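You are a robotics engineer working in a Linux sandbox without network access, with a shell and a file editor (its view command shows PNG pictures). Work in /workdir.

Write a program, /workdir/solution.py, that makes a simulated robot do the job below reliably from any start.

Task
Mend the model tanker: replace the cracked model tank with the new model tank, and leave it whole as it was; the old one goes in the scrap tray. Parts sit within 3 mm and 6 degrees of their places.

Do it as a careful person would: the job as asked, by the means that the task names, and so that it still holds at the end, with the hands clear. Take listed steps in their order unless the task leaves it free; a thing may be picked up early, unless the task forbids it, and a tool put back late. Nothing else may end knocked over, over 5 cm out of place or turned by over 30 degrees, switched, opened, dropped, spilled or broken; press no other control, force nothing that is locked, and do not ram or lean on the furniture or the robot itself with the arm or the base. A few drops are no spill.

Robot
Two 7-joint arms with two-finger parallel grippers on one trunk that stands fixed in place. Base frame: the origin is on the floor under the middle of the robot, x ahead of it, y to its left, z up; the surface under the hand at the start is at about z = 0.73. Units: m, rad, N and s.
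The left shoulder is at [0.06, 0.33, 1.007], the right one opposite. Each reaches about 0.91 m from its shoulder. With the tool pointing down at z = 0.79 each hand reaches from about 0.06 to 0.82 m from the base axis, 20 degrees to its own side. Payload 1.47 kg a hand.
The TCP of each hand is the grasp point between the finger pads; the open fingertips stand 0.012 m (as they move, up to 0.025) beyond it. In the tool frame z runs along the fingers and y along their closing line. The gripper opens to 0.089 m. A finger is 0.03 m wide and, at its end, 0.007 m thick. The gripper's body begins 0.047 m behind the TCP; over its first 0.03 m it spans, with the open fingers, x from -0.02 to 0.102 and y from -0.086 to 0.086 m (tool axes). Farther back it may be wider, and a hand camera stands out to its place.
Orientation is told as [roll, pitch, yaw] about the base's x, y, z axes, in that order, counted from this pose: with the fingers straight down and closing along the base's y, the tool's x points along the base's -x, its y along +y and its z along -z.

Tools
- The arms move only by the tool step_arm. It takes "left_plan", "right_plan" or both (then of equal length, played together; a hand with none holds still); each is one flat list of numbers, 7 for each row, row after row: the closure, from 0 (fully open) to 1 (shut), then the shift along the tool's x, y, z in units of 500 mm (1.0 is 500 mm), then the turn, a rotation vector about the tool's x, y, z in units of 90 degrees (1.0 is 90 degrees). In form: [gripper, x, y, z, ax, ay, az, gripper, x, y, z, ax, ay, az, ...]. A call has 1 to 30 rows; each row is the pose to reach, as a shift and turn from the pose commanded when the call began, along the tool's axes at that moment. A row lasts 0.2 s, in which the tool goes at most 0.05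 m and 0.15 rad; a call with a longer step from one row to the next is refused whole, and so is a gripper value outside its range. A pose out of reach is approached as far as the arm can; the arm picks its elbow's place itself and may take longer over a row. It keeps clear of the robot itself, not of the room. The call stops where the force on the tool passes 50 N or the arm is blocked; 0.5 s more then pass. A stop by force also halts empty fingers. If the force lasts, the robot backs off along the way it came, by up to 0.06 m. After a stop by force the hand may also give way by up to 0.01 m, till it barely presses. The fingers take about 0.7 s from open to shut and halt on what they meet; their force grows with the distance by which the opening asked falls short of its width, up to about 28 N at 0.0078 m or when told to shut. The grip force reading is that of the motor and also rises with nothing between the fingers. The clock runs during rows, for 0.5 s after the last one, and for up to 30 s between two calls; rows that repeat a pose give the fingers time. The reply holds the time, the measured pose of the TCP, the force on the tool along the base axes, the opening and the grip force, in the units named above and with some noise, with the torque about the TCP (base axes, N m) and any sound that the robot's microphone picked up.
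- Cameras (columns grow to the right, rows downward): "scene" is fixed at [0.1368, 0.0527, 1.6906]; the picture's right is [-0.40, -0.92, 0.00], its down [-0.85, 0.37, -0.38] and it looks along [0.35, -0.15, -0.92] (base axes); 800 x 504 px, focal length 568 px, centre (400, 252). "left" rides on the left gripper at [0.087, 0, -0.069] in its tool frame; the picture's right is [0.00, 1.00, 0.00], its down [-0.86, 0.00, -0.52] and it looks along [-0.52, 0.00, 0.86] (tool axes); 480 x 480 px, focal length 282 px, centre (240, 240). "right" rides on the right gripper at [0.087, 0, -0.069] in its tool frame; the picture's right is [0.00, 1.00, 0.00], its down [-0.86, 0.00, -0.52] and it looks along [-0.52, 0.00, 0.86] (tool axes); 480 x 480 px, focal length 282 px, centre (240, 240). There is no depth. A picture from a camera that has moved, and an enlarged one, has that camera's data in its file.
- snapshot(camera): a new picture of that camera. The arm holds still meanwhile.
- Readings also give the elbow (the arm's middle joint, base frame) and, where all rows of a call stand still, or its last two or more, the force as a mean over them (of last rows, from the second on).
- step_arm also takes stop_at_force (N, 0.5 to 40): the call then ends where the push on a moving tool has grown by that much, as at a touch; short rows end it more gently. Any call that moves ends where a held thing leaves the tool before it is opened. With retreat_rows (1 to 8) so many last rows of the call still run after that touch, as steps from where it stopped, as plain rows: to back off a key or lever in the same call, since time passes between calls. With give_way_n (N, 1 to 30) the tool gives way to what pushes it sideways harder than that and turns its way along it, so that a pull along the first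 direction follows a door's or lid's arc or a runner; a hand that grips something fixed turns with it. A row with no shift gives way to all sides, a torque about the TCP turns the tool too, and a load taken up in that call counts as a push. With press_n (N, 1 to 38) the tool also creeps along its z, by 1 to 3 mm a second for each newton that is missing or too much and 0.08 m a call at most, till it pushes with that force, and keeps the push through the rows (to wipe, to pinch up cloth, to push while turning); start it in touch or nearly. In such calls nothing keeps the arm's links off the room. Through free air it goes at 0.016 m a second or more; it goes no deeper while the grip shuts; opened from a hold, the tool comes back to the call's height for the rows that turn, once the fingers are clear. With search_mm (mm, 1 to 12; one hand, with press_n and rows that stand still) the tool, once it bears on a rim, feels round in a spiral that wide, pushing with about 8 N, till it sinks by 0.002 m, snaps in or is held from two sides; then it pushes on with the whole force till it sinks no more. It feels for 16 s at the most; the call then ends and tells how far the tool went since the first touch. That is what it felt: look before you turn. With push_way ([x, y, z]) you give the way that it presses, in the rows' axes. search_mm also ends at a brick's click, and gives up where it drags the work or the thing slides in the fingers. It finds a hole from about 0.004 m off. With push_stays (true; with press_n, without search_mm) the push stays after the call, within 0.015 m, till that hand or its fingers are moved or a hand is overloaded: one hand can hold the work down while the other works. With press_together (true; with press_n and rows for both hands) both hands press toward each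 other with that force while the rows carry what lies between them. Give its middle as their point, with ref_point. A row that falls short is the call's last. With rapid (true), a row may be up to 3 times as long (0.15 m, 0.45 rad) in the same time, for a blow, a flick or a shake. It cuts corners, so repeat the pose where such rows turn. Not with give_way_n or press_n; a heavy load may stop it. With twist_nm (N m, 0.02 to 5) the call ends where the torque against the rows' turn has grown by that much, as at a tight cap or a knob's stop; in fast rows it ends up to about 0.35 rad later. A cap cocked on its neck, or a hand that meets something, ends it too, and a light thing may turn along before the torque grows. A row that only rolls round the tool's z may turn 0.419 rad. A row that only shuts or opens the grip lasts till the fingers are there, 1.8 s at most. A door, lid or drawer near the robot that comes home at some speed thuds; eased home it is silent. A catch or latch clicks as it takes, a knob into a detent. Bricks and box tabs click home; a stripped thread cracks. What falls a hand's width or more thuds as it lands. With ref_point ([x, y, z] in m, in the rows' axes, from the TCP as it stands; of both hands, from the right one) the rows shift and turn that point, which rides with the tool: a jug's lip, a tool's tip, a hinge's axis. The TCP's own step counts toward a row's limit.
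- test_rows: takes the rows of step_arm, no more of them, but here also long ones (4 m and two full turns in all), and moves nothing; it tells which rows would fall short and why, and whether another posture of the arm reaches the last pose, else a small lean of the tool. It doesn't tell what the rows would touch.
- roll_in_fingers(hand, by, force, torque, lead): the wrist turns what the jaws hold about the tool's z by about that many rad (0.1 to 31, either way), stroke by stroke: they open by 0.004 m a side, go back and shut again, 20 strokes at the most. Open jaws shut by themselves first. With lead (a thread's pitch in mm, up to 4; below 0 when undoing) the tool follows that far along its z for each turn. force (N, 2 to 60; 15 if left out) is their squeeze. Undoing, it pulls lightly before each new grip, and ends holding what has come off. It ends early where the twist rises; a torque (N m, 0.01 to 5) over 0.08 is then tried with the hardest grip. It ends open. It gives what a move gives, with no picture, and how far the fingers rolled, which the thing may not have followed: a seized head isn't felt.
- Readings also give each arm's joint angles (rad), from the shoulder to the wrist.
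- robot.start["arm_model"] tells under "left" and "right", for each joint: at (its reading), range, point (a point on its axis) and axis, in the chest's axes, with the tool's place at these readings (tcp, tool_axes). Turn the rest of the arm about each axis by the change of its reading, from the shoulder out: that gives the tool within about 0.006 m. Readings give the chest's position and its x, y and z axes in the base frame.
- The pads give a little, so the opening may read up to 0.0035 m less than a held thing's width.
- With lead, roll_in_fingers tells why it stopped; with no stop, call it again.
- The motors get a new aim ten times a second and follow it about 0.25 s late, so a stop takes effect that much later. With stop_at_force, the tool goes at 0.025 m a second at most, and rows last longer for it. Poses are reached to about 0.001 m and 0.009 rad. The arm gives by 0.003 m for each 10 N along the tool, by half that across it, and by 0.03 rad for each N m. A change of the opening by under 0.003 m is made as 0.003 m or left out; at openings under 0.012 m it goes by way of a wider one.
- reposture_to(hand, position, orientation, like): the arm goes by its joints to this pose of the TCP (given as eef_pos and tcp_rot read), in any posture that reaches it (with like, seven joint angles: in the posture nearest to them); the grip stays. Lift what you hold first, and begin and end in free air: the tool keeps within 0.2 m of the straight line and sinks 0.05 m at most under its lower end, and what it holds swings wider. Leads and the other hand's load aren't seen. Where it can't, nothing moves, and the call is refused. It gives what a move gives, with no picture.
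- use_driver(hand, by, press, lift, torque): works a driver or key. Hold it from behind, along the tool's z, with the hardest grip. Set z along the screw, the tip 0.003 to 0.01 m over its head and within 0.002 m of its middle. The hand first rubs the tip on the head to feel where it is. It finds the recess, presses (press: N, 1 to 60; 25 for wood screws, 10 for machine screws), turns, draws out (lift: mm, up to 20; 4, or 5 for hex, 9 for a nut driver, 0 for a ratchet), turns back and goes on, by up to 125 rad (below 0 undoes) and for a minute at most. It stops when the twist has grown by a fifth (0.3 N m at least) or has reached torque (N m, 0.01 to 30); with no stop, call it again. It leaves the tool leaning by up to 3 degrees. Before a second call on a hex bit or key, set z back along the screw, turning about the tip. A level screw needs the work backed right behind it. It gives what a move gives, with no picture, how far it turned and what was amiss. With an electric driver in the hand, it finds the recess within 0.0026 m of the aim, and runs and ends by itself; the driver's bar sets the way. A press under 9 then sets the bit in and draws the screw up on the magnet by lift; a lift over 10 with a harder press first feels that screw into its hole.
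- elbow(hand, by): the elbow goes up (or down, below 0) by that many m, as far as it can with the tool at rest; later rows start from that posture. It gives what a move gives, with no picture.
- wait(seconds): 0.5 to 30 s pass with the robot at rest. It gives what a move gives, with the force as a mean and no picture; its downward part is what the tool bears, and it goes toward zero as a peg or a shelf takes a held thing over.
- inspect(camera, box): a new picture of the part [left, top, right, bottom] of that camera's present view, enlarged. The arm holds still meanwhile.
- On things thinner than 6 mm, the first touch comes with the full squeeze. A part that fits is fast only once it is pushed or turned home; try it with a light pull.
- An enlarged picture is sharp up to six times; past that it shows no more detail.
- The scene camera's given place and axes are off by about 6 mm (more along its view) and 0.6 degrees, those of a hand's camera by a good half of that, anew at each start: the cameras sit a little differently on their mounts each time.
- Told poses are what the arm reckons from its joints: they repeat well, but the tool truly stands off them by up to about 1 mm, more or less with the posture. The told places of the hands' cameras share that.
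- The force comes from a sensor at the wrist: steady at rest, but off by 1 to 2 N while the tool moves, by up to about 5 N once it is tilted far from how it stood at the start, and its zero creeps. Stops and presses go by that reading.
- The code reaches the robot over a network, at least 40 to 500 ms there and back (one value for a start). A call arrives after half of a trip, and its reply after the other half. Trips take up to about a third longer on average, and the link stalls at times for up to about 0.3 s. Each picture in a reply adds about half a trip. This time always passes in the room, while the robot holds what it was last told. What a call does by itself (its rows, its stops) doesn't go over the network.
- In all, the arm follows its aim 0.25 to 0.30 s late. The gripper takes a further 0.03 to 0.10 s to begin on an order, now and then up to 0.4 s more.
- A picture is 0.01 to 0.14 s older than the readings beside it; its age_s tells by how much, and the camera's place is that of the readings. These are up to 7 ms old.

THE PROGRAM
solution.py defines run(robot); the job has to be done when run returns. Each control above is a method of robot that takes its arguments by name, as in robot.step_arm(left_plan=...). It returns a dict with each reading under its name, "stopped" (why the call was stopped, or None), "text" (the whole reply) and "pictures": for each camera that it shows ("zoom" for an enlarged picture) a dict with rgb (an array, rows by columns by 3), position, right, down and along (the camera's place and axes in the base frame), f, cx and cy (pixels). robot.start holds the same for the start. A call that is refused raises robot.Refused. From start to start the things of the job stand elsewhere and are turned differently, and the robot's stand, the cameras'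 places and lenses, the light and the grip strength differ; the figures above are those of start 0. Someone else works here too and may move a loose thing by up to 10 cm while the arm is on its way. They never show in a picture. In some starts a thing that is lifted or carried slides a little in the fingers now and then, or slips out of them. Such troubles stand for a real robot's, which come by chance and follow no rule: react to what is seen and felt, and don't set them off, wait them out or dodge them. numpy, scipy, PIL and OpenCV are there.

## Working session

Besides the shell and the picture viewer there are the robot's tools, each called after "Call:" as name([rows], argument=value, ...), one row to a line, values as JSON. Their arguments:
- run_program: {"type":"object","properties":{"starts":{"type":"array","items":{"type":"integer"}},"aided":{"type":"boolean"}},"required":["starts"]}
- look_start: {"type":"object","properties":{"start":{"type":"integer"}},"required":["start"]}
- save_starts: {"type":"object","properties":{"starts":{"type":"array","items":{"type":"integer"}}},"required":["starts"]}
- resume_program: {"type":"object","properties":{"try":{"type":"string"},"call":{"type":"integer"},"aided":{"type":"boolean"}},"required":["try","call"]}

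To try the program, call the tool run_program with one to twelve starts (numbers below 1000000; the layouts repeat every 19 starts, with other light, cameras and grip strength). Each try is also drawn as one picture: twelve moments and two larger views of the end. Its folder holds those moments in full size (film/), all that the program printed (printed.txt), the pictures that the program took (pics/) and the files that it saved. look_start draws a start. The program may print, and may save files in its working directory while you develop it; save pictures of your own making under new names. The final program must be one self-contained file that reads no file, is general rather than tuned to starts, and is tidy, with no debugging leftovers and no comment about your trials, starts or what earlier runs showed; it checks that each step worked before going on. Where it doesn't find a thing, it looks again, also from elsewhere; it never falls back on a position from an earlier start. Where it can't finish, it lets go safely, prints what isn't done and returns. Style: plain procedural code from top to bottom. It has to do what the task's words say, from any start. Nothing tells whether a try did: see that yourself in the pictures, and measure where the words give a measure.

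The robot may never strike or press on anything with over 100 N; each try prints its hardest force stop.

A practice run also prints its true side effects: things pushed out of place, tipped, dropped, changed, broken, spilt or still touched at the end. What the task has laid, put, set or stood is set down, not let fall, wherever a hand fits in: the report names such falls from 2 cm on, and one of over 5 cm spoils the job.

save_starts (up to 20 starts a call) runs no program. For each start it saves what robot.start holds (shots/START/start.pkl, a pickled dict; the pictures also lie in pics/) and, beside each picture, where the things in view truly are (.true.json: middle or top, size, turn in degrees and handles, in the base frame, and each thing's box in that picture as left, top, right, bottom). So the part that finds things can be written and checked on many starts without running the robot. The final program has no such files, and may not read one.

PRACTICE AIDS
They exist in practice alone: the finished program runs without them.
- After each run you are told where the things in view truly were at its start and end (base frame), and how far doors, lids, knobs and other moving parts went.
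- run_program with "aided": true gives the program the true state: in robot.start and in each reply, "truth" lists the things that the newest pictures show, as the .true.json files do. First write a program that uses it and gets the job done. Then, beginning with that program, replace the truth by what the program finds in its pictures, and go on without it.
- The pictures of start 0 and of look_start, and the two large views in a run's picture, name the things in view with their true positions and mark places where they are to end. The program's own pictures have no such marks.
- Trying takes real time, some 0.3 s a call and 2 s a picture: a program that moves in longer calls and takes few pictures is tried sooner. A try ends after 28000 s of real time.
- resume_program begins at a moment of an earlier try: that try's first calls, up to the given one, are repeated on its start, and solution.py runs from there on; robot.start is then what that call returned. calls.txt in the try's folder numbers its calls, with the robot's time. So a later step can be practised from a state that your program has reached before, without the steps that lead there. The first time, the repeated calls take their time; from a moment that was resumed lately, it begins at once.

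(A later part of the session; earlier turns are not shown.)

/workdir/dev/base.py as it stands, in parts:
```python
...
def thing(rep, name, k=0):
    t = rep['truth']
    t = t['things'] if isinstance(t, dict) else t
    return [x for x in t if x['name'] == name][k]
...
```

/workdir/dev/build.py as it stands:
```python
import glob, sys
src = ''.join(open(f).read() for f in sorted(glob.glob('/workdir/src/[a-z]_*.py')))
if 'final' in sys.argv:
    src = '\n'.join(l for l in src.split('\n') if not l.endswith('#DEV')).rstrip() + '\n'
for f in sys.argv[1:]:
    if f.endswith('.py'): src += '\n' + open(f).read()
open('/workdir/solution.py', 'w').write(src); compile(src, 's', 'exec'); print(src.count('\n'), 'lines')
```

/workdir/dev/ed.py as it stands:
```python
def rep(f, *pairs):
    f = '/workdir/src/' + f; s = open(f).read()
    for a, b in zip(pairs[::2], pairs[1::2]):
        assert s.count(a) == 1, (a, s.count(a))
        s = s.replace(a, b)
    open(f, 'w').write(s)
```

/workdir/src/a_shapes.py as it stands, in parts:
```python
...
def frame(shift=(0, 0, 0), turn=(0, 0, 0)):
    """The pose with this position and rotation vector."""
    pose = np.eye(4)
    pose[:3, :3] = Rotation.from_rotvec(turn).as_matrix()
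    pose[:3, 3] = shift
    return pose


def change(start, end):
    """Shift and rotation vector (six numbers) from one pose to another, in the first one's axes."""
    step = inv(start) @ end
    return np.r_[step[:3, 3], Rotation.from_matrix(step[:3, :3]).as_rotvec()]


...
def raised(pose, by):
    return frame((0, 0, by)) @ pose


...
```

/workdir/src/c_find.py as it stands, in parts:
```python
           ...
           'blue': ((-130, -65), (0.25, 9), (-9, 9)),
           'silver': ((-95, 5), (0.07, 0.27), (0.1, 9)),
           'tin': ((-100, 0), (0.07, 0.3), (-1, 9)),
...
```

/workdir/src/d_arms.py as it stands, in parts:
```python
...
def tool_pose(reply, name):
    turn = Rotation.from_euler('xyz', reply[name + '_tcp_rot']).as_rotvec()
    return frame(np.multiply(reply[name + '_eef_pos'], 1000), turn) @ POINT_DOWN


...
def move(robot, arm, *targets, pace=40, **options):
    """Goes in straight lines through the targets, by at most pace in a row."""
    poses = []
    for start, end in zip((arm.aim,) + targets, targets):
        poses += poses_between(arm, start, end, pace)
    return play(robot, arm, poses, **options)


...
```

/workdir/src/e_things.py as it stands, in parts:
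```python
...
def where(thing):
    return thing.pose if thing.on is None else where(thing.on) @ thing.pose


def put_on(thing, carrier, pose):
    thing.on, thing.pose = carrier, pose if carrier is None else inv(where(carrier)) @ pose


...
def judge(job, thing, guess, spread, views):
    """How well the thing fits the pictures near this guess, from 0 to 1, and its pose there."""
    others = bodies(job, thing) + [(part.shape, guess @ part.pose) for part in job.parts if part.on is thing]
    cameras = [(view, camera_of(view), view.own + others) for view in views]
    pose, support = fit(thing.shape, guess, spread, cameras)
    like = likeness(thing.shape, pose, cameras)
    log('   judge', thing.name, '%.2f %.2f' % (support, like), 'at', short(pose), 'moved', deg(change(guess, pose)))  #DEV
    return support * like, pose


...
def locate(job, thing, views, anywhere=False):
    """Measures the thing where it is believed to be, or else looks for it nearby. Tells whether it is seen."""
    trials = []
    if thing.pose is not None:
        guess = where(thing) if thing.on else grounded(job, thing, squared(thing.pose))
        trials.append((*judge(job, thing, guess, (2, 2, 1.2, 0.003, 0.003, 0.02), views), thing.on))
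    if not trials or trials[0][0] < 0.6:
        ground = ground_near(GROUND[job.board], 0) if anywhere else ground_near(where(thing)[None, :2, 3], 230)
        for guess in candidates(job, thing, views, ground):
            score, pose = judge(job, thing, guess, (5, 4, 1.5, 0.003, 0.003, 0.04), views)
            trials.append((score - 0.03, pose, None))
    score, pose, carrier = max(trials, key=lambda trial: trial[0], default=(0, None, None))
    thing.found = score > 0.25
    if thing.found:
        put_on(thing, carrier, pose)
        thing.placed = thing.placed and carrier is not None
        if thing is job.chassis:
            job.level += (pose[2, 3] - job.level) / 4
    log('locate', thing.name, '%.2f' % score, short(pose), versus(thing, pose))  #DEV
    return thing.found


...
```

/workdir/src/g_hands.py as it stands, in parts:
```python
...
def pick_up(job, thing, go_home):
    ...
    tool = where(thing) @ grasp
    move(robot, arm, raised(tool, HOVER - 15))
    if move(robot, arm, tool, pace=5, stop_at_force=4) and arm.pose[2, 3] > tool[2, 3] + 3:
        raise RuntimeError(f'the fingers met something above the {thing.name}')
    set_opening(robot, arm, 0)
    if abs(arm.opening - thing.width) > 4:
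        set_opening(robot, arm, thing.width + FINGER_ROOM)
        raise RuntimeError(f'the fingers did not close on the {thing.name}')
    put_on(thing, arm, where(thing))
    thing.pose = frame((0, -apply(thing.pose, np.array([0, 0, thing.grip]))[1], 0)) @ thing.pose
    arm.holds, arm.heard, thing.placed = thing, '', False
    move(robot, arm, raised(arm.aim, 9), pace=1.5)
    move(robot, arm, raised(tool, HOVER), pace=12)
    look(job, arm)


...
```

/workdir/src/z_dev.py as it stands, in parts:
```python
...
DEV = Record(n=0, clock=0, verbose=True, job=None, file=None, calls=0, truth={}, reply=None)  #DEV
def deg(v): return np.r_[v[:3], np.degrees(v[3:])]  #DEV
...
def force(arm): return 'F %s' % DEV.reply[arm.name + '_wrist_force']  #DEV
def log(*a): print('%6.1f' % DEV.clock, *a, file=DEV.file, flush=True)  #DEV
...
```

View /workdir/v/a.png

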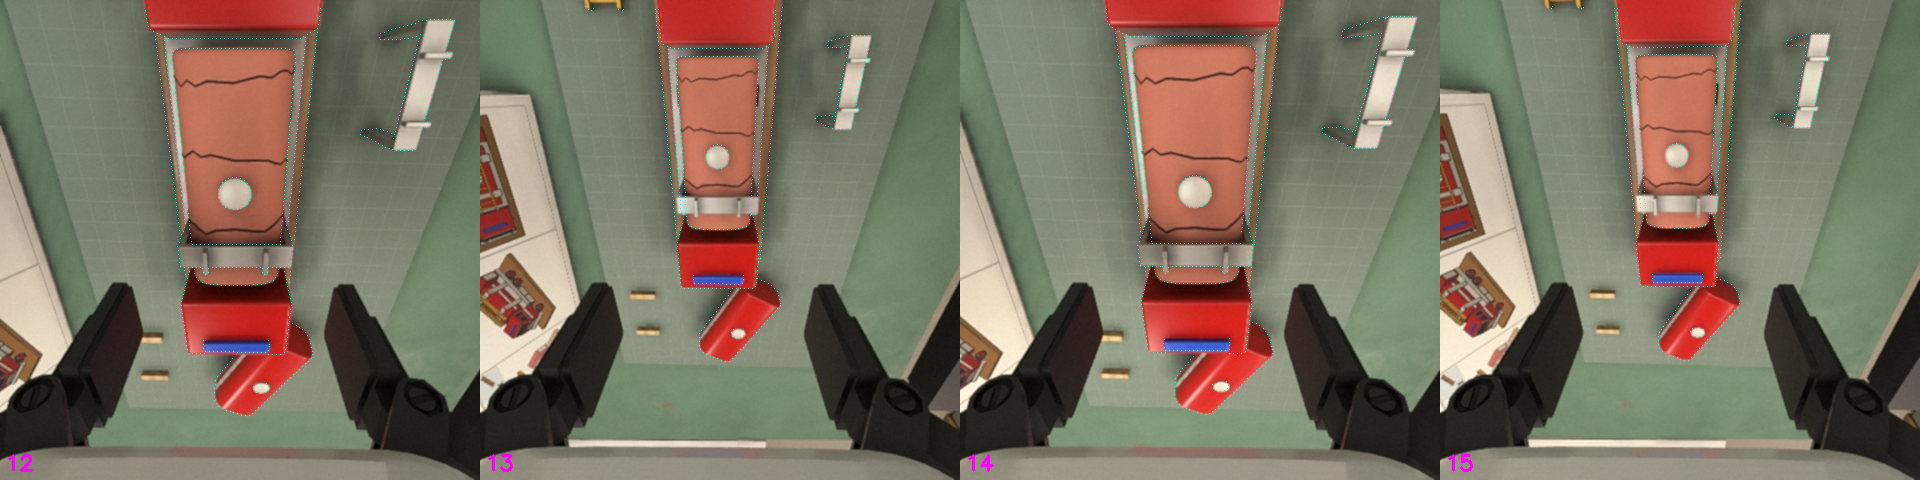

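```bash
cd /workdir; sed -n 126,175p runs/012_start13/log.txt | grep -v "judge" | cut -c1-210;  grep -n "pop\|dz\|F " runs/006_start*/printed.txt | head -60 | cut -c1-200
```

```text
  85.6 locate chassis 0.74 [541.9 -31.6 738.7 -90.5   0.1] ERR [0.  0.5 0.1] yaw -0.5 tilt 0
  85.6 locate front strap 0.25 [542.2   4.3 783.3 -90.7   0.1] ERR [-0.8  0.3 -1. ] yaw -0.7 tilt 0
  87.6       c55 right [543.    4.5 961.8] off [ 0.9 -0.4 -0.5] F [-0.1, -0.4, 0.1] open 80.3 elb -0.2539  
  87.6 view 17 c56
  87.6 locate chassis 0.72 [542.1 -32.3 738.5 -90.4   0.1] ERR [ 0.3 -0.1 -0.1] yaw -0.4 tilt 0
  87.6 locate front strap 0.63 [542.4   3.6 783.2 -90.6   0.1] ERR [-0.5 -0.3 -1.1] yaw -0.6 tilt 0
  87.6 plan front strap 6.7 right tilt 0.00 cam 1.0 to [440.   70.  738.5 179.6   0. ] None stretch [528, 484]
  93.8       c57 right [542.5   3.7 895.3] off [ 0.  -0.1 -0. ] F [-0.4, -0.3, 0.2] open 80.3 elb -0.217  
  94.8       c58 right [542.4   3.3 891.8] off [-0.1 -0.4 -0.8] F [-0.1, -0.3, 0.1] open 80.3 elb -0.2149  
  94.8 view 18 c59
  94.8 locate chassis 0.76 [541.8 -31.9 738.2 -90.4   0.1] ERR [-0.1  0.1 -0.4] yaw -0.4 tilt 0
  94.8 locate front strap 0.20 [542.1   4.2 783.1 -90.7   0.1] ERR [-0.9  0.2 -1.2] yaw -0.7 tilt 0
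  96.7       c60 right [542.4   3.8 961.9] off [ 0.2  0.1 -0.5] F [-0.3, -0.5, -0.2] open 80.3 elb -0.2249  
  96.7 view 19 c61
  96.7 locate chassis 0.69 [541.9 -31.6 738.2 -90.4   0.1] ERR [ 0.   0.3 -0.4] yaw -0.4 tilt 0
  96.7 locate front strap 0.55 [542.3   4.9 783.  -90.7   0.1] ERR [-0.7  0.9 -1.3] yaw -0.7 tilt 0
  96.7 plan front strap 6.7 right tilt 0.00 cam -1.0 to [440.   70.  738.4  -0.4   0. ] None stretch [528, 484]
 103.1       c62 right [542.6   4.7 895.1] off [ 0.3 -0.1 -0. ] F [0.1, -0.3, 0.1] open 80.3 elb -0.2499  
 104.0       c63 right [543.1   3.1 891.9] off [ 0.8 -1.8 -0.4] F [-0.1, -0.5, 0.2] open 80.3 elb -0.252  
 104.0 view 20 c64
 104.0 locate chassis 0.74 [542.  -31.8 738.8 -90.5   0.1] ERR [0.2 0.3 0.2] yaw -0.5 tilt 0
 104.0 locate front strap 0.25 [542.4   4.1 783.4 -90.7   0.1] ERR [-0.6  0.2 -0.9] yaw -0.7 tilt 0
 105.6       c65 right [542.4   3.9 877.9] off [ 0.  -0.3  0.1] F [0.3, -0.3, 0.0] open 80.3 elb -0.2472  
 108.3       c66 right [543.1   3.5 832.8] off [ 0.7 -0.7  0. ] F [0.0, -0.4, 0.0] open 80.3 elb -0.2409  
 110.0       c67 right [542.5   4.  833.4] off [ 0.1 -0.2  0.6] F [0.1, -0.4, 0.3] open 62.4 elb -0.2409  
 112.1       c68 right [543.3   3.4 841.5] off [ 0.9 -0.8 -0.3] F [0.0, -0.5, -6.0] open 62.4 elb -0.243  
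 113.8       c69 right [543.2   3.7 893.1] off [ 0.8 -0.5  0.3] F [-0.1, -0.3, -6.1] open 62.4 elb -0.2488  
 113.8 view 21 c70
 113.8 hold front strap [0.47, 0.48, 0.44] [ 0.11  0.03 -0.24 -0.02  0.    0.01]
 113.8 plan front strap 6.7 right tilt 0.00 cam -1.0 to [440.   70.  738.5  -0.5   0. ] None stretch [548, 484]
 118.2       c71 right [441.4  70.2 852.6] off [1.3 0.2 3.9] F [0.0, -0.8, 0.0] open 62.4 elb -0.2488 ['heard: pop'] 
 118.2 view 22 c72
 118.2 hold front strap [0.71, 0.69, 0.56] [-0.03 -0.06 -0.22  0.    0.35  0.  ]
 120.0       c73 right [439.5  69.3 838.7] off [-0.4 -0.8 44.8] F [0.2, -0.4, 1.0] open 62.4 elb -0.247  stopped in row 4 (right hand): touch
 120.0 stand True dz 49.8
runs/006_start13/printed.txt:3:grip dz 0.0 [0.5415, -0.069] [2.4, -0.7, 0.1] [-0.01, 0.0, 0.01] [0.542, -0.014, 0.791] 0  []
runs/006_start13/printed.txt:4:up 0.5 dz 0.0 [0.5415, -0.069] [2.3, -0.6, -0.1] [-0.02, -0.01, 0.01] [0.542, -0.014, 0.791] 0  []
runs/006_start13/printed.txt:5:up 1.0 dz 0.0 [0.5407, -0.0693] [1.9, -1.4, 0.0] [-0.01, 0.03, -0.11] [0.542, -0.014, 0.791] 0  []
runs/006_start13/printed.txt:6:up 1.5 dz 1.3 [0.5408, -0.0687] [0.0, -0.7, 0.3] [-0.04, -0.05, -0.02] [0.542, -0.014, 0.79] 0  ['heard: pop']
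runs/006_start13/printed.txt:7:up 2.0 dz 2.3 [0.5408, -0.0687] [0.1, -0.2, -0.2] [-0.02, -0.02, -0.01] [0.542, -0.014, 0.79] 0  []
runs/006_start13/printed.txt:8:up 2.5 dz 2.3 [0.5408, -0.0687] [0.0, 0.0, 0.0] [-0.02, -0.03, -0.01] [0.542, -0.014, 0.79] 0  []
runs/006_start13/printed.txt:9:up 3.0 dz 3.3 [0.5407, -0.0686] [0.1, -0.1, -0.1] [0.0, 0.0, -0.01] [0.542, -0.014, 0.79] 0  []
runs/006_start13/printed.txt:10:up 3.5 dz 3.2 [0.5407, -0.0686] [0.2, 0.0, -0.3] [0.0, 0.02, -0.01] [0.542, -0.014, 0.79] 0  []
runs/006_start13/printed.txt:11:up 4.0 dz 4.3 [0.5409, -0.0687] [0.0, -0.2, -0.3] [0.02, 0.0, -0.01] [0.542, -0.014, 0.79] 0  []
runs/006_start13/printed.txt:12:up 4.5 dz 4.2 [0.5409, -0.0687] [0.0, -0.2, -0.3] [0.02, -0.01, -0.01] [0.542, -0.014, 0.79] 0  []
runs/006_start13/printed.txt:13:up 5.0 dz 5.3 [0.5407, -0.0688] [0.1, 0.0, -0.1] [0.0, 0.01, -0.01] [0.542, -0.014, 0.79] 0  []
runs/006_start13/printed.txt:14:up 5.5 dz 5.2 [0.5407, -0.0689] [0.2, -0.1, 0.0] [0.02, 0.03, -0.01] [0.542, -0.014, 0.79] 0  []
runs/006_start13/printed.txt:15:up 6.0 dz 6.1 [0.5406, -0.0688] [-0.2, -0.2, 0.1] [0.04, -0.03, -0.02] [0.542, -0.014, 0.79] 0  []
runs/006_start13/printed.txt:16:up dz 10.0 [0.5407, -0.0688] [-0.3, -0.1, -0.2] [0.01, -0.05, -0.02] [0.542, -0.014, 0.79] 0  []
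runs/006_start13/printed.txt:17:down 7.0 dz 6.9 [0.5406, -0.0689] [-0.4, 0.0, 0.1] [0.01, -0.05, 0.0] [0.542, -0.014, 0.79] 0  []
runs/006_start13/printed.txt:18:down 6.0 dz 5.9 [0.5407, -0.069] [-0.3, -0.2, 0.0] [0.03, -0.04, 0.0] [0.542, -0.014, 0.79] 0  []
runs/006_start13/printed.txt:19:down 5.0 dz 4.9 [0.5406, -0.069] [-0.2, -0.1, -0.1] [0.02, -0.04, -0.01] [0.542, -0.014, 0.79] 0  []
runs/006_start13/printed.txt:20:down 4.0 dz 3.8 [0.5405, -0.0689] [-0.2, -0.4, -0.2] [0.06, -0.04, -0.01] [0.542, -0.014, 0.79] 0  []
runs/006_start13/printed.txt:21:down 3.0 dz 2.7 [0.5405, -0.0688] [-0.4, -0.3, 0.1] [0.04, -0.06, -0.02] [0.542, -0.014, 0.79] 0  []
runs/006_start13/printed.txt:22:down 2.0 dz 1.8 [0.5406, -0.069] [-0.4, -0.1, -0.1] [0.01, -0.07, -0.01] [0.542, -0.014, 0.79] 0  []
runs/006_start13/printed.txt:23:down 1.0 dz 1.4 [0.5408, -0.0689] [-0.1, -0.2, 1.0] [0.04, -0.03, -0.01] [0.542, -0.014, 0.79] 0  []
runs/006_start13/printed.txt:24:down 0.0 dz 1.3 [0.5408, -0.0689] [-0.5, -0.1, 2.5] [-0.01, -0.03, -0.01] [0.542, -0.014, 0.79] 0  []
runs/006_start13/printed.txt:25:down -1.0 dz 1.3 [0.5411, -0.0688] [-0.9, -0.3, 3.9] [-0.04, -0.01, -0.02] [0.542, -0.014, 0.79] 0  []
runs/006_start13/printed.txt:26:down -2.0 dz 1.2 [0.5415, -0.0688] [-1.8, -1.3, 5.9] [-0.01, 0.06, -0.02] [0.542, -0.014, 0.79] 0  []
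runs/006_start13/printed.txt:27:down -3.0 dz 1.2 [0.5415, -0.0687] [-3.3, -1.7, 7.6] [-0.04, 0.04, -0.02] [0.542, -0.014, 0.79] 0  []
runs/006_start13/printed.txt:28:down -4.0 dz 1.1 [0.5416, -0.0687] [-3.7, -2.1, 9.1] [-0.08, 0.16, -0.03] [0.542, -0.014, 0.79] 0  []
runs/006_start13/printed.txt:30:   touch dz 1.3 [0.541, -0.069] [0.0, -0.2, 0.6] [0.03, -0.02, -0.01] [0.542, -0.014, 0.79] 0 stopped in row 11 (r []
runs/006_start13/printed.txt:32:   touch dz 6.3 [0.5412, -0.068] [-0.4, -0.2, 0.3] [-0.04, -0.03, -0.02] [0.542, -0.014, 0.79] 0 stopped in row 6 (ri []
runs/006_start13/printed.txt:34:   touch dz 7.0 [0.5419, -0.0704] [0.0, -0.4, 0.8] [0.04, 0.01, -0.01] [0.542, -0.014, 0.79] 0 stopped in row 6 (ri []
runs/006_start13/printed.txt:36:   touch dz 6.3 [0.5419, -0.0679] [-0.4, -0.3, 0.4] [0.03, -0.04, -0.01] [0.542, -0.014, 0.79] 0 stopped in row 6 (ri []
runs/006_start13/printed.txt:38:   touch dz 6.5 [0.5418, -0.0694] [-0.3, -0.2, 0.6] [0.05, 0.0, -0.02] [0.542, -0.014, 0.79] 0 stopped in row 7 (ri []
runs/006_start13/printed.txt:40:   touch dz 1.3 [0.5413, -0.0687] [-0.1, -0.3, 0.4] [0.06, -0.03, -0.02] [0.542, -0.014, 0.79] 0 stopped in row 11 (r []
runs/006_start13/printed.txt:42:   touch dz 6.9 [0.5428, -0.0687] [-1.0, -0.3, 0.2] [0.03, 0.04, 0.0] [0.542, -0.014, 0.79] 0 stopped in row 5 (ri []
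runs/006_start13/printed.txt:44:   touch dz 5.5 [0.5408, -0.0691] [0.6, -0.5, -0.1] [0.05, -0.05, -0.03] [0.542, -0.014, 0.79] 0 stopped in row 7 (ri []
runs/006_start18/printed.txt:3:grip dz 0.0 [0.5942, -0.1015] [0.0, -0.1, 0.2] [0.02, 0.01, 0.0] [0.59, -0.048, 0.79] 0  []
runs/006_start18/printed.txt:4:up 0.5 dz 0.0 [0.5942, -0.1015] [0.2, 0.2, 0.3] [-0.03, 0.04, -0.01] [0.59, -0.048, 0.79] 0  []
runs/006_start18/printed.txt:5:up 1.0 dz 0.0 [0.5942, -0.1015] [-0.2, 0.2, 0.4] [-0.02, 0.0, 0.0] [0.59, -0.048, 0.79] 0  []
runs/006_start18/printed.txt:6:up 1.5 dz 0.1 [0.5942, -0.1015] [0.5, 0.6, -2.4] [-0.03, -0.02, 0.0] [0.59, -0.048, 0.79] 0  []
runs/006_start18/printed.txt:7:up 2.0 dz 0.1 [0.5942, -0.1015] [0.1, 0.3, -2.7] [-0.02, -0.01, 0.0] [0.59, -0.048, 0.79] 0  []
runs/006_start18/printed.txt:8:up 2.5 dz 2.3 [0.5945, -0.1018] [0.1, -0.1, -0.3] [0.02, 0.02, -0.01] [0.59, -0.049, 0.79] 0  ['heard: pop']
runs/006_start18/printed.txt:9:up 3.0 dz 1.9 [0.5941, -0.1018] [0.1, -0.2, -0.1] [0.03, 0.01, -0.01] [0.59, -0.049, 0.79] 0  []
runs/006_start18/printed.txt:10:up 3.5 dz 3.1 [0.5944, -0.1016] [-0.2, -0.1, -0.3] [0.02, -0.02, -0.01] [0.59, -0.049, 0.79] 0  []
runs/006_start18/printed.txt:11:up 4.0 dz 3.0 [0.5943, -0.1016] [-0.2, -0.1, -0.2] [0.01, -0.02, 0.0] [0.59, -0.049, 0.79] 0  []
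runs/006_start18/printed.txt:12:up 4.5 dz 4.1 [0.5943, -0.1018] [-0.2, 0.1, -0.1] [-0.01, -0.02, 0.0] [0.59, -0.049, 0.79] 0  []
runs/006_start18/printed.txt:13:up 5.0 dz 5.0 [0.5942, -0.1016] [0.1, -0.1, -0.1] [0.01, 0.02, 0.0] [0.59, -0.049, 0.79] 0  []
runs/006_start18/printed.txt:14:up 5.5 dz 4.9 [0.5941, -0.1017] [-0.1, 0.0, -0.1] [0.0, -0.01, 0.0] [0.59, -0.049, 0.79] 0  []
runs/006_start18/printed.txt:15:up 6.0 dz 6.1 [0.5945, -0.1015] [0.1, 0.3, -0.3] [-0.04, 0.02, 0.0] [0.59, -0.049, 0.79] 0  []
runs/006_start18/printed.txt:16:up dz 9.3 [0.5941, -0.1018] [0.2, -0.1, -0.1] [0.0, 0.03, -0.01] [0.59, -0.049, 0.79] 0  []
runs/006_start18/printed.txt:17:down 7.0 dz 6.6 [0.5938, -0.1019] [0.0, 0.1, -0.2] [-0.02, 0.01, 0.0] [0.59, -0.049, 0.79] 0  []
runs/006_start18/printed.txt:18:down 6.0 dz 5.8 [0.5941, -0.1019] [0.6, 0.2, 0.0] [-0.02, 0.0, 0.0] [0.59, -0.049, 0.79] 0  []
runs/006_start18/printed.txt:19:down 5.0 dz 4.9 [0.5941, -0.1019] [0.3, 0.3, -0.4] [-0.04, 0.01, 0.0] [0.59, -0.049, 0.79] 0  []
runs/006_start18/printed.txt:20:down 4.0 dz 3.6 [0.594, -0.1019] [0.5, 0.3, -0.2] [-0.04, 0.04, 0.0] [0.59, -0.049, 0.79] 0  []
runs/006_start18/printed.txt:21:down 3.0 dz 2.5 [0.5942, -0.102] [0.4, 0.1, 0.1] [0.01, 0.03, 0.0] [0.59, -0.049, 0.79] 0  []
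runs/006_start18/printed.txt:22:down 2.0 dz 1.6 [0.594, -0.1018] [-0.1, -0.2, 0.1] [0.03, -0.03, 0.0] [0.59, -0.049, 0.79] 0  []
runs/006_start18/printed.txt:23:down 1.0 dz 1.2 [0.5941, -0.1017] [0.0, 0.0, 1.5] [0.0, -0.02, 0.0] [0.59, -0.049, 0.79] 0  []
runs/006_start18/printed.txt:24:down 0.0 dz 1.2 [0.5941, -0.1017] [-0.3, -0.1, 2.8] [-0.01, 0.0, -0.01] [0.59, -0.049, 0.79] 0  []
runs/006_start18/printed.txt:25:down -1.0 dz 1.1 [0.5944, -0.1016] [-0.8, -0.2, 4.2] [-0.02, -0.03, 0.0] [0.59, -0.049, 0.79] 0  []
runs/006_start18/printed.txt:26:down -2.0 dz 1.0 [0.5947, -0.1016] [-0.5, 0.2, 5.4] [0.0, -0.02, -0.01] [0.59, -0.049, 0.79] 0  []
runs/006_start18/printed.txt:27:down -3.0 dz 1.0 [0.5946, -0.1014] [-0.4, -0.5, 6.5] [-0.02, -0.03, 0.0] [0.59, -0.049, 0.79] 0  []
runs/006_start18/printed.txt:28:down -4.0 dz 0.9 [0.5947, -0.1014] [-1.8, -0.5, 8.3] [-0.04, 0.08, 0.0] [0.59, -0.049, 0.79] 0  []
```

```bash
cd /workdir; cat > dev/x2.py <<'E'
def bare_arm(robot, name):
    rep = robot.wait(seconds=0.5); p = tool_pose(rep, name)
    return Record(name=name, side=1 if name == 'left' else -1, shoulder=np.array([60, 330 if name == 'left' else -330, 1007.]), on=None, pose=p, aim=p, opening=rep[name + '_opening'] * 1000, asked=0, holds=None, heard='', resting=False)
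def run(robot):
    DEV.file = open('log.txt', 'w'); a = bare_arm(robot, 'right'); T0 = a.aim
    def go(label, dz, roll, pitch):
        P = T0 @ frame((0, 0, 49)); P = raised(P @ frame(turn=(np.radians(roll), np.radians(pitch), 0)), dz) @ frame((0, 0, -49))
        move(robot, a, P, pace=1)
        ch = [t for t in DEV.reply.get('truth', []) if 'chassis' in t['name']] if isinstance(DEV.reply.get('truth'), list) else ''
        print(label, dz, roll, pitch, deg(change(T0, a.pose)), DEV.reply['right_wrist_force'], DEV.reply['right_ft_torque'], a.heard, [(c['centre'], c['tilt']) for c in ch])
        return 'pop' in a.heard
    for args in [(0, 0, 0), (1, 0, 0), (1.5, 0, 0), (1.5, 0, 1.5), (1.5, 0, 3), (1.5, 0, -1.5), (1.5, 0, -3), (1.5, 0, 0), (1.5, 1.5, 0), (1.5, 3, 0), (1.5, -1.5, 0), (1.5, -3, 0), (1.5, 0, 0), (3, 0, 0), (3, 0, 3), (3, 0, -3), (3, 3, 0), (3, -3, 0), (3, 0, 0), (0, 0, 0)]:
        if go('', *args): break
E
python dev/build.py dev/x2.py
```

```text
1175 lines
```

Call:
resume_program(try="012_start13", call=67, aided=true)

```text
start 13: the program ran to its end; ended at 115 s after 5 calls; force stops 0; side effects: tank strap is still touched; picture: runs/013_start13/film.png
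truly, at the start (base frame, m): model tanker chassis middle [0.542, -0.014, 0.79], turned -91.0 degrees; new model tank middle [0.52, 0.2, 0.765], turned 61.0 degrees; tanker ladder middle [0.542, -0.032, 0.842], turned -91.0 degrees; model tank strap middle [0.542, 0.004, 0.814], turned -91.0 degrees; model tank strap middle [0.542, -0.068, 0.814], turned -91.0 degrees; cracked model tank middle [0.542, -0.032, 0.81], turned -91.0 degrees; scrap tin top [0.51, -0.303, 0.743], turned -92.0 degrees; scrap tray middle [0.51, -0.303, 0.751], turned -92.0 degrees; tanker project board middle [0.53, -0.044, 0.739], turned -92.0 degrees
truly, at the end (base frame, m): model tanker chassis middle [0.542, -0.014, 0.79], turned -90.0 degrees; new model tank middle [0.52, 0.2, 0.765], turned 61.0 degrees; tanker ladder middle [0.633, -0.194, 0.744], turned -91.0 degrees; model tank strap middle [0.543, 0.003, 0.815], turned -91.0 degrees; model tank strap middle [0.441, -0.074, 0.769], turned 180.0 degrees; cracked model tank middle [0.542, -0.032, 0.81], turned -90.0 degrees; scrap tin top [0.51, -0.303, 0.743], turned -92.0 degrees; tanker project board middle [0.53, -0.044, 0.739], turned -92.0 degrees; tanker leaflet middle [0.836, 0.134, 0.863], turned -95.0 degrees; scrap tray middle [0.51, -0.303, 0.751], turned -92.0 degrees
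 0 0 0 [ 0.  0.  0. -0. -0.  0.] [0.0, -0.5, 0.1] [0.06, 0.01, -0.01]  [([0.542, -0.014, 0.79], 0)]
 1 0 0 [ 0.  0.  0. -0. -0.  0.] [-0.1, -0.2, 0.1] [0.02, -0.01, -0.01]  [([0.542, -0.014, 0.79], 0)]
 1.5 0 0 [ 0.  0.  0. -0. -0.  0.] [0.8, 0.1, -2.2] [0.07, 0.0, -0.01]  [([0.542, -0.014, 0.79], 0)]
 1.5 0 1.5 [-1.21  0.01 -1.5  -0.29  1.66  0.11] [-0.5, -0.3, 0.0] [0.04, -0.05, -0.01] heard: pop [([0.542, -0.014, 0.79], 0)]
```

```bash
cd /workdir; python - <<'E'
s=open('dev/x2.py').read()
i=s.index("    for args in [")
s=s[:i]+'''    for args in [(-1, 0, 0), (-1, 0, 1.5), (-1, 0, 3), (-1, 0, 5), (-1, 0, 0), (-1, 0, -3), (-1, 0, -5), (-1, 0, 0), (0, 0, 0), (0, 1, 0), (0, 2, 0), (0, 3, 0), (0, 0, 0), (0, -2, 0), (0, -3, 0), (0, 0, 0), (1.5, 0, 0), (2.5, 0, 0), (3.5, 0, 0), (4.5, 0, 0), (4.5, 0, 2), (4.5, 0, 4), (4.5, 0, -2), (4.5, 0, -4), (4.5, 0, 0), (0, 0, 0)]:
        if go('', *args): break
'''
open('dev/x2.py','w').write(s)
E
python dev/build.py dev/x2.py
```

```text
1175 lines
```

Call:
resume_program(try="012_start13", call=67, aided=true)

```text
start 13: the program ran to its end; ended at 117 s after 6 calls; force stops 0; side effects: tank strap is still touched; picture: runs/014_start13/film.png
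truly, at the start (base frame, m): model tanker chassis middle [0.542, -0.014, 0.79], turned -91.0 degrees; new model tank middle [0.52, 0.2, 0.765], turned 61.0 degrees; tanker ladder middle [0.542, -0.032, 0.842], turned -91.0 degrees; model tank strap middle [0.542, 0.004, 0.814], turned -91.0 degrees; model tank strap middle [0.542, -0.068, 0.814], turned -91.0 degrees; cracked model tank middle [0.542, -0.032, 0.81], turned -91.0 degrees; scrap tin top [0.51, -0.303, 0.743], turned -92.0 degrees; scrap tray middle [0.51, -0.303, 0.751], turned -92.0 degrees; tanker project board middle [0.53, -0.044, 0.739], turned -92.0 degrees
truly, at the end (base frame, m): model tanker chassis middle [0.542, -0.014, 0.79], turned -90.0 degrees; new model tank middle [0.52, 0.2, 0.765], turned 61.0 degrees; tanker ladder middle [0.633, -0.194, 0.744], turned -91.0 degrees; model tank strap middle [0.542, 0.005, 0.814], turned -90.0 degrees; model tank strap middle [0.441, -0.074, 0.769], turned 180.0 degrees; cracked model tank middle [0.542, -0.032, 0.81], turned -90.0 degrees; scrap tin top [0.51, -0.303, 0.743], turned -92.0 degrees; tanker project board middle [0.53, -0.044, 0.739], turned -92.0 degrees; tanker leaflet middle [0.836, 0.134, 0.863], turned -95.0 degrees; scrap tray middle [0.51, -0.303, 0.751], turned -92.0 degrees
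 -1 0 0 [ 0.   0.1 -0.  -0.  -0.   0. ] [-0.7, -0.8, 2.3] [0.03, 0.01, -0.01]  [([0.542, -0.014, 0.79], 0)]
 -1 0 1.5 [-0.3   0.    0.   -0.06  1.03 -0.  ] [0.8, 2.6, 2.4] [-0.32, -0.01, -0.05]  [([0.542, -0.014, 0.79], 0)]
 -1 0 3 [-0.6   0.01  0.1  -0.17  2.41 -0.12] [0.0, 2.3, 2.5] [-0.31, -0.02, -0.06]  [([0.542, -0.014, 0.79], 0)]
 -1 0 5 [-1.1  -0.18  0.1  -0.16  4.47 -0.24] [0.9, 4.3, 1.2] [-0.3, -0.03, -0.06]  [([0.542, -0.014, 0.79], 0)]
 -1 0 0 [ 1.39 -0.52 -0.1  -0.17  0.63 -0.23] [-0.1, 2.8, 1.9] [0.2, 0.09, -0.08] heard: pop [([0.542, -0.014, 0.79], 0)]
```

```bash
cd /workdir; python - <<'E'
exec(open('dev/ed.py').read())
rep('e_things.py', "return support * like, pose", "return support * np.sqrt(max(like, 0)), pose", "score > 0.25", "score > 0.28", "trials[0][0] < 0.6:", "trials[0][0] < 0.65:")
rep('c_find.py', "(0.07, 0.27), (0.1, 9))", "(0.07, 0.3), (-0.3, 9))")
rep('g_hands.py', "    move(robot, arm, raised(arm.aim, 9), pace=1.5)\n", "    if from_seat and thing in job.straps:\n        unclip(job, arm)\n    move(robot, arm, raised(tool, 9), pace=1.5)\n",
 "    put_on(thing, arm, where(thing))\n", "    from_seat = thing.on is job.chassis\n    put_on(thing, arm, where(thing))\n")
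E
cat > dev/x3.py <<'E'
def unclip(job, a):
    robot = job.robot; S0 = a.aim @ a.holds.pose
    for dz, roll, pitch in [(1.2, 0, 0), (2.0, 0, 0), (2.8, 0, 0), (3.6, 0, 0), (4.5, 0, 0), (1.2, 0, 0), (1.2, 0, 2), (1.2, 0, -2), (1.2, 0, 4), (1.2, 0, -4), (1.2, 0, 0), (1.2, 1.5, 0), (1.2, -1.5, 0), (1.2, 3, 0), (1.2, -3, 0), (1.2, 0, 0)]:
        move(robot, a, S0 @ frame((0, 0, dz), np.radians((roll, pitch, 0))) @ inv(a.holds.pose), pace=1)
        log('UNCLIP', a.holds.name, dz, roll, pitch, 'dz %.1f' % change(S0, where(a.holds))[2], force(a), DEV.reply[a.name + '_ft_torque'], a.heard)
        if 'pop' in a.heard: return
    raise SystemError('stuck')
E
python dev/build.py dev/x3.py
```

```text
1172 lines
```

Call:
run_program(starts=[0,2,4,5,10,13], aided=true)

```text
start 0: the program crashed; ended at 79 s after 50 calls; force stops 0; side effects: tank strap is still touched; picture: runs/015_start0/film.png
truly, at the start (base frame, m): model tanker chassis middle [0.42, 0.02, 0.79], turned -87.0 degrees; new model tank middle [0.499, 0.227, 0.765], turned -35.0 degrees; tanker ladder middle [0.421, 0.002, 0.842], turned -87.0 degrees; model tank strap middle [0.419, 0.038, 0.814], turned -87.0 degrees; model tank strap middle [0.423, -0.034, 0.814], turned -87.0 degrees; cracked model tank middle [0.421, 0.002, 0.81], turned -87.0 degrees; scrap tin top [0.486, -0.278, 0.743], turned -91.0 degrees; scrap tray middle [0.486, -0.278, 0.751], turned -91.0 degrees; tanker project board middle [0.501, -0.019, 0.739], turned -91.0 degrees
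truly, at the end (base frame, m): model tanker chassis middle [0.42, 0.02, 0.79], turned -87.0 degrees; new model tank middle [0.499, 0.227, 0.765], turned -35.0 degrees; tanker ladder middle [0.561, -0.003, 0.744], turned -86.0 degrees; model tank strap middle [0.419, 0.038, 0.814], turned -87.0 degrees; model tank strap middle [0.424, -0.034, 0.815], turned -87.0 degrees; cracked model tank middle [0.422, 0.002, 0.81], turned -87.0 degrees; scrap tin top [0.486, -0.278, 0.743], turned -91.0 degrees; tanker project board middle [0.501, -0.019, 0.739], turned -91.0 degrees; scrap tray middle [0.486, -0.278, 0.751], turned -91.0 degrees; tanker leaflet middle [0.85, -0.056, 0.863], turned -91.0 degrees
Traceback (most recent call last):
  File "solution.py", line 1120, in run
    pick_up(job, part, go_home)
    ~~~~~~~^^^^^^^^^^^^^^^^^^^^
  File "solution.py", line 963, in pick_up
    unclip(job, arm)
    ~~~~~~^^^^^^^^^^
  File "solution.py", line 1172, in unclip
    raise SystemError('stuck')
SystemError: stuck

start 2: the program ran to its end; ended at 497 s after 267 calls; force stops 0; side effects: none; picture: runs/015_start2/film.png
truly, at the start (base frame, m): model tanker chassis middle [0.593, 0.032, 0.79], turned -91.0 degrees; new model tank middle [0.586, 0.315, 0.765], turned 75.0 degrees; tanker ladder middle [0.593, 0.014, 0.842], turned -91.0 degrees; model tank strap middle [0.594, 0.05, 0.814], turned -91.0 degrees; model tank strap middle [0.592, -0.022, 0.814], turned -91.0 degrees; cracked model tank middle [0.593, 0.014, 0.81], turned -91.0 degrees; scrap tin top [0.505, -0.23, 0.743], turned -91.0 degrees; scrap tray middle [0.505, -0.23, 0.751], turned -91.0 degrees; tanker project board middle [0.519, 0.03, 0.739], turned -91.0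 degrees
truly, at the end (base frame, m): model tanker chassis middle [0.594, 0.046, 0.79], turned -89.0 degrees; new model tank middle [0.594, 0.027, 0.81], turned -89.0 degrees; tanker ladder middle [0.465, 0.071, 0.744], turned -91.0 degrees; model tank strap middle [0.593, 0.064, 0.814], turned -89.0 degrees; model tank strap middle [0.441, -0.073, 0.769], turned -91.0 degrees; cracked model tank middle [0.505, -0.232, 0.769], turned -91.0 degrees; scrap tin top [0.505, -0.23, 0.743], turned -91.0 degrees; scrap tray middle [0.505, -0.23, 0.751], turned -91.0 degrees
Trouble: the left hand fell short of its aim
Trouble: the left hand fell short of its aim
Trouble: the left hand fell short of its aim
Trouble: the left hand fell short of its aim
Trouble: the left hand fell short of its aim
Trouble: the left hand fell short of its aim
Trouble: the left hand fell short of its aim
Trouble: the left hand fell short of its aim
Not in place: front strap, rear strap, ladder

start 4: the program crashed; ended at 512 s after 291 calls; force stops 0; side effects: none; picture: runs/015_start4/film.png
truly, at the start (base frame, m): model tanker chassis middle [0.463, -0.028, 0.79], turned -96.0 degrees; new model tank middle [0.489, 0.172, 0.765], turned -20.0 degrees; tanker ladder middle [0.461, -0.046, 0.842], turned -96.0 degrees; model tank strap middle [0.465, -0.011, 0.814], turned -96.0 degrees; model tank strap middle [0.457, -0.082, 0.814], turned -96.0 degrees; cracked model tank middle [0.461, -0.046, 0.81], turned -96.0 degrees; scrap tin top [0.485, -0.316, 0.743], turned -93.0 degrees; scrap tray middle [0.485, -0.316, 0.751], turned -93.0 degrees; tanker project board middle [0.508, -0.057, 0.739], turned -93.0 degrees
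truly, at the end (base frame, m): model tanker chassis middle [0.497, -0.02, 0.79], turned -89.0 degrees; new model tank middle [0.498, -0.038, 0.81], turned 91.0 degrees; tanker ladder middle [0.584, -0.122, 0.744], turned -96.0 degrees; model tank strap middle [0.497, -0.002, 0.814], turned -89.0 degrees; model tank strap middle [0.607, 0.047, 0.769], turned -6.0 degrees; cracked model tank middle [0.485, -0.314, 0.769], turned 87.0 degrees; scrap tin top [0.486, -0.316, 0.743], turned -93.0 degrees; scrap tray middle [0.486, -0.316, 0.751], turned -93.0 degrees; tanker project board middle [0.508, -0.056, 0.739], turned -93.0 degrees
Trouble: the right hand fell short of its aim
Trouble: the right hand fell short of its aim
Trouble: the right hand fell short of its aim
Trouble: the right hand fell short of its aim
Trouble: the right hand fell short of its aim
Trouble: the right hand fell short of its aim
Trouble: the right hand fell short of its aim
Trouble: the right hand fell short of its aim
Traceback (most recent call last):
  File "solution.py", line 1127, in run
    rest(job, arm)
    ~~~~^^^^^^^^^^
  File "solution.py", line 885, in rest
    travel(job, arm, REST[arm.name])
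    ~~~~~~^^^^^^^^^^^^^^^^^^^^^^^^^^
  File "solution.py", line 880, in travel
    move(job.robot, arm, *corners, target, pace=30 if arm.holds else 45)
    ~~~~^^^^^^^^^^^^^^^^^^^^^^^^^^^^^^^^^^^^^^^^^^^^^^^^^^^^^^^^^^^^^^^^
  File "solution.py", line 556, in move
    return play(robot, arm, poses, **options)
  File "solution.py", line 547, in play
    raise RuntimeError(f'the {arm.name} hand fell short of its aim')
RuntimeError: the right hand fell short of its aim

start 5: the program ran to its end; ended at 364 s after 218 calls; force stops 0; side effects: none; picture: runs/015_start5/film.png
truly, at the start (base frame, m): model tanker chassis middle [0.477, 0.152, 0.79], turned -92.0 degrees; new model tank middle [0.58, -0.039, 0.765], turned 164.0 degrees; tanker ladder middle [0.476, 0.134, 0.842], turned -92.0 degrees; model tank strap middle [0.477, 0.17, 0.814], turned -92.0 degrees; model tank strap middle [0.475, 0.098, 0.814], turned -92.0 degrees; cracked model tank middle [0.476, 0.134, 0.81], turned -92.0 degrees; scrap tin top [0.535, -0.249, 0.743], turned -92.0 degrees; tanker project board middle [0.555, 0.011, 0.739], turned -92.0 degrees; scrap tray middle [0.535, -0.249, 0.751], turned -92.0 degrees
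truly, at the end (base frame, m): model tanker chassis middle [0.469, 0.156, 0.79], turned -91.0 degrees; new model tank middle [0.469, 0.138, 0.81], turned -91.0 degrees; tanker ladder middle [0.608, 0.141, 0.744], turned -92.0 degrees; model tank strap middle [0.469, 0.166, 0.816], turned -91.0 degrees; model tank strap middle [0.464, -0.074, 0.769], turned 43.0 degrees; cracked model tank middle [0.535, -0.247, 0.769], turned 88.0 degrees; scrap tin top [0.535, -0.249, 0.743], turned -92.0 degrees; scrap tray middle [0.535, -0.249, 0.751], turned -92.0 degrees
Trouble: the left hand fell short of its aim
Trouble: the left hand fell short of its aim
Trouble: the left hand fell short of its aim
Trouble: the left hand fell short of its aim
Trouble: the front strap is not where it was
Trouble: not found: front strap
Trouble: not found: front strap
Trouble: not found: front strap
Not in place: front strap, rear strap, ladder

start 10: the program crashed; ended at 255 s after 170 calls; force stops 0; side effects: tank strap is still touched; picture: runs/015_start10/film.png
truly, at the start (base frame, m): model tanker chassis middle [0.527, 0.009, 0.79], turned -89.0 degrees; new model tank middle [0.458, 0.228, 0.765], turned -53.0 degrees; tanker ladder middle [0.527, -0.009, 0.842], turned -89.0 degrees; model tank strap middle [0.527, 0.027, 0.814], turned -89.0 degrees; model tank strap middle [0.528, -0.045, 0.814], turned -89.0 degrees; cracked model tank middle [0.527, -0.009, 0.81], turned -89.0 degrees; scrap tin top [0.452, -0.233, 0.743], turned -91.0 degrees; tanker project board middle [0.467, 0.027, 0.739], turned -91.0 degrees; scrap tray middle [0.452, -0.233, 0.751], turned -91.0 degrees; tanker leaflet middle [0.787, 0.117, 0.863], turned -87.0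 degrees
truly, at the end (base frame, m): model tanker chassis middle [0.536, 0.014, 0.79], turned -91.0 degrees; new model tank middle [0.536, -0.005, 0.81], turned -91.0 degrees; tanker ladder middle [0.393, -0.027, 0.744], turned -89.0 degrees; model tank strap middle [0.536, 0.032, 0.814], turned -91.0 degrees; model tank strap middle [0.56, -0.218, 0.769], turned 1.0 degrees; cracked model tank middle [0.451, -0.234, 0.769], turned -91.0 degrees; tanker project board middle [0.468, 0.027, 0.739], turned -91.0 degrees; tanker leaflet middle [0.787, 0.117, 0.863], turned -87.0 degrees; scrap tray middle [0.452, -0.233, 0.751], turned -91.0 degrees
Trouble: the front strap found no firm place to stand
Trouble: the right hand fell short of its aim
Trouble: the right hand fell short of its aim
Traceback (most recent call last):
  File "solution.py", line 1120, in run
    pick_up(job, part, go_home)
    ~~~~~~~^^^^^^^^^^^^^^^^^^^^
  File "solution.py", line 963, in pick_up
    unclip(job, arm)
    ~~~~~~^^^^^^^^^^
  File "solution.py", line 1172, in unclip
    raise SystemError('stuck')
SystemError: stuck

start 13: the program crashed; ended at 111 s after 69 calls; force stops 0; side effects: tank strap is still touched; picture: runs/015_start13/film.png
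truly, at the start (base frame, m): model tanker chassis middle [0.542, -0.014, 0.79], turned -91.0 degrees; new model tank middle [0.52, 0.2, 0.765], turned 61.0 degrees; tanker ladder middle [0.542, -0.032, 0.842], turned -91.0 degrees; model tank strap middle [0.542, 0.004, 0.814], turned -91.0 degrees; model tank strap middle [0.542, -0.068, 0.814], turned -91.0 degrees; cracked model tank middle [0.542, -0.032, 0.81], turned -91.0 degrees; scrap tin top [0.51, -0.303, 0.743], turned -92.0 degrees; scrap tray middle [0.51, -0.303, 0.751], turned -92.0 degrees; tanker project board middle [0.53, -0.044, 0.739], turned -92.0 degrees
truly, at the end (base frame, m): model tanker chassis middle [0.541, -0.015, 0.791], turned -91.0 degrees; new model tank middle [0.52, 0.2, 0.765], turned 61.0 degrees; tanker ladder middle [0.632, -0.194, 0.744], turned 89.0 degrees; model tank strap middle [0.541, 0.003, 0.814], turned -91.0 degrees; model tank strap middle [0.441, -0.073, 0.769], turned 179.0 degrees; cracked model tank middle [0.541, -0.032, 0.81], turned -91.0 degrees; scrap tin top [0.51, -0.303, 0.743], turned -92.0 degrees; tanker project board middle [0.53, -0.044, 0.739], turned -92.0 degrees; tanker leaflet middle [0.836, 0.134, 0.863], turned -95.0 degrees; scrap tray middle [0.51, -0.303, 0.751], turned -92.0 degrees
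Traceback (most recent call last):
  File "solution.py", line 1120, in run
    pick_up(job, part, go_home)
    ~~~~~~~^^^^^^^^^^^^^^^^^^^^
  File "solution.py", line 963, in pick_up
    unclip(job, arm)
    ~~~~~~^^^^^^^^^^
  File "solution.py", line 1172, in unclip
    raise SystemError('stuck')
SystemError: stuck
```

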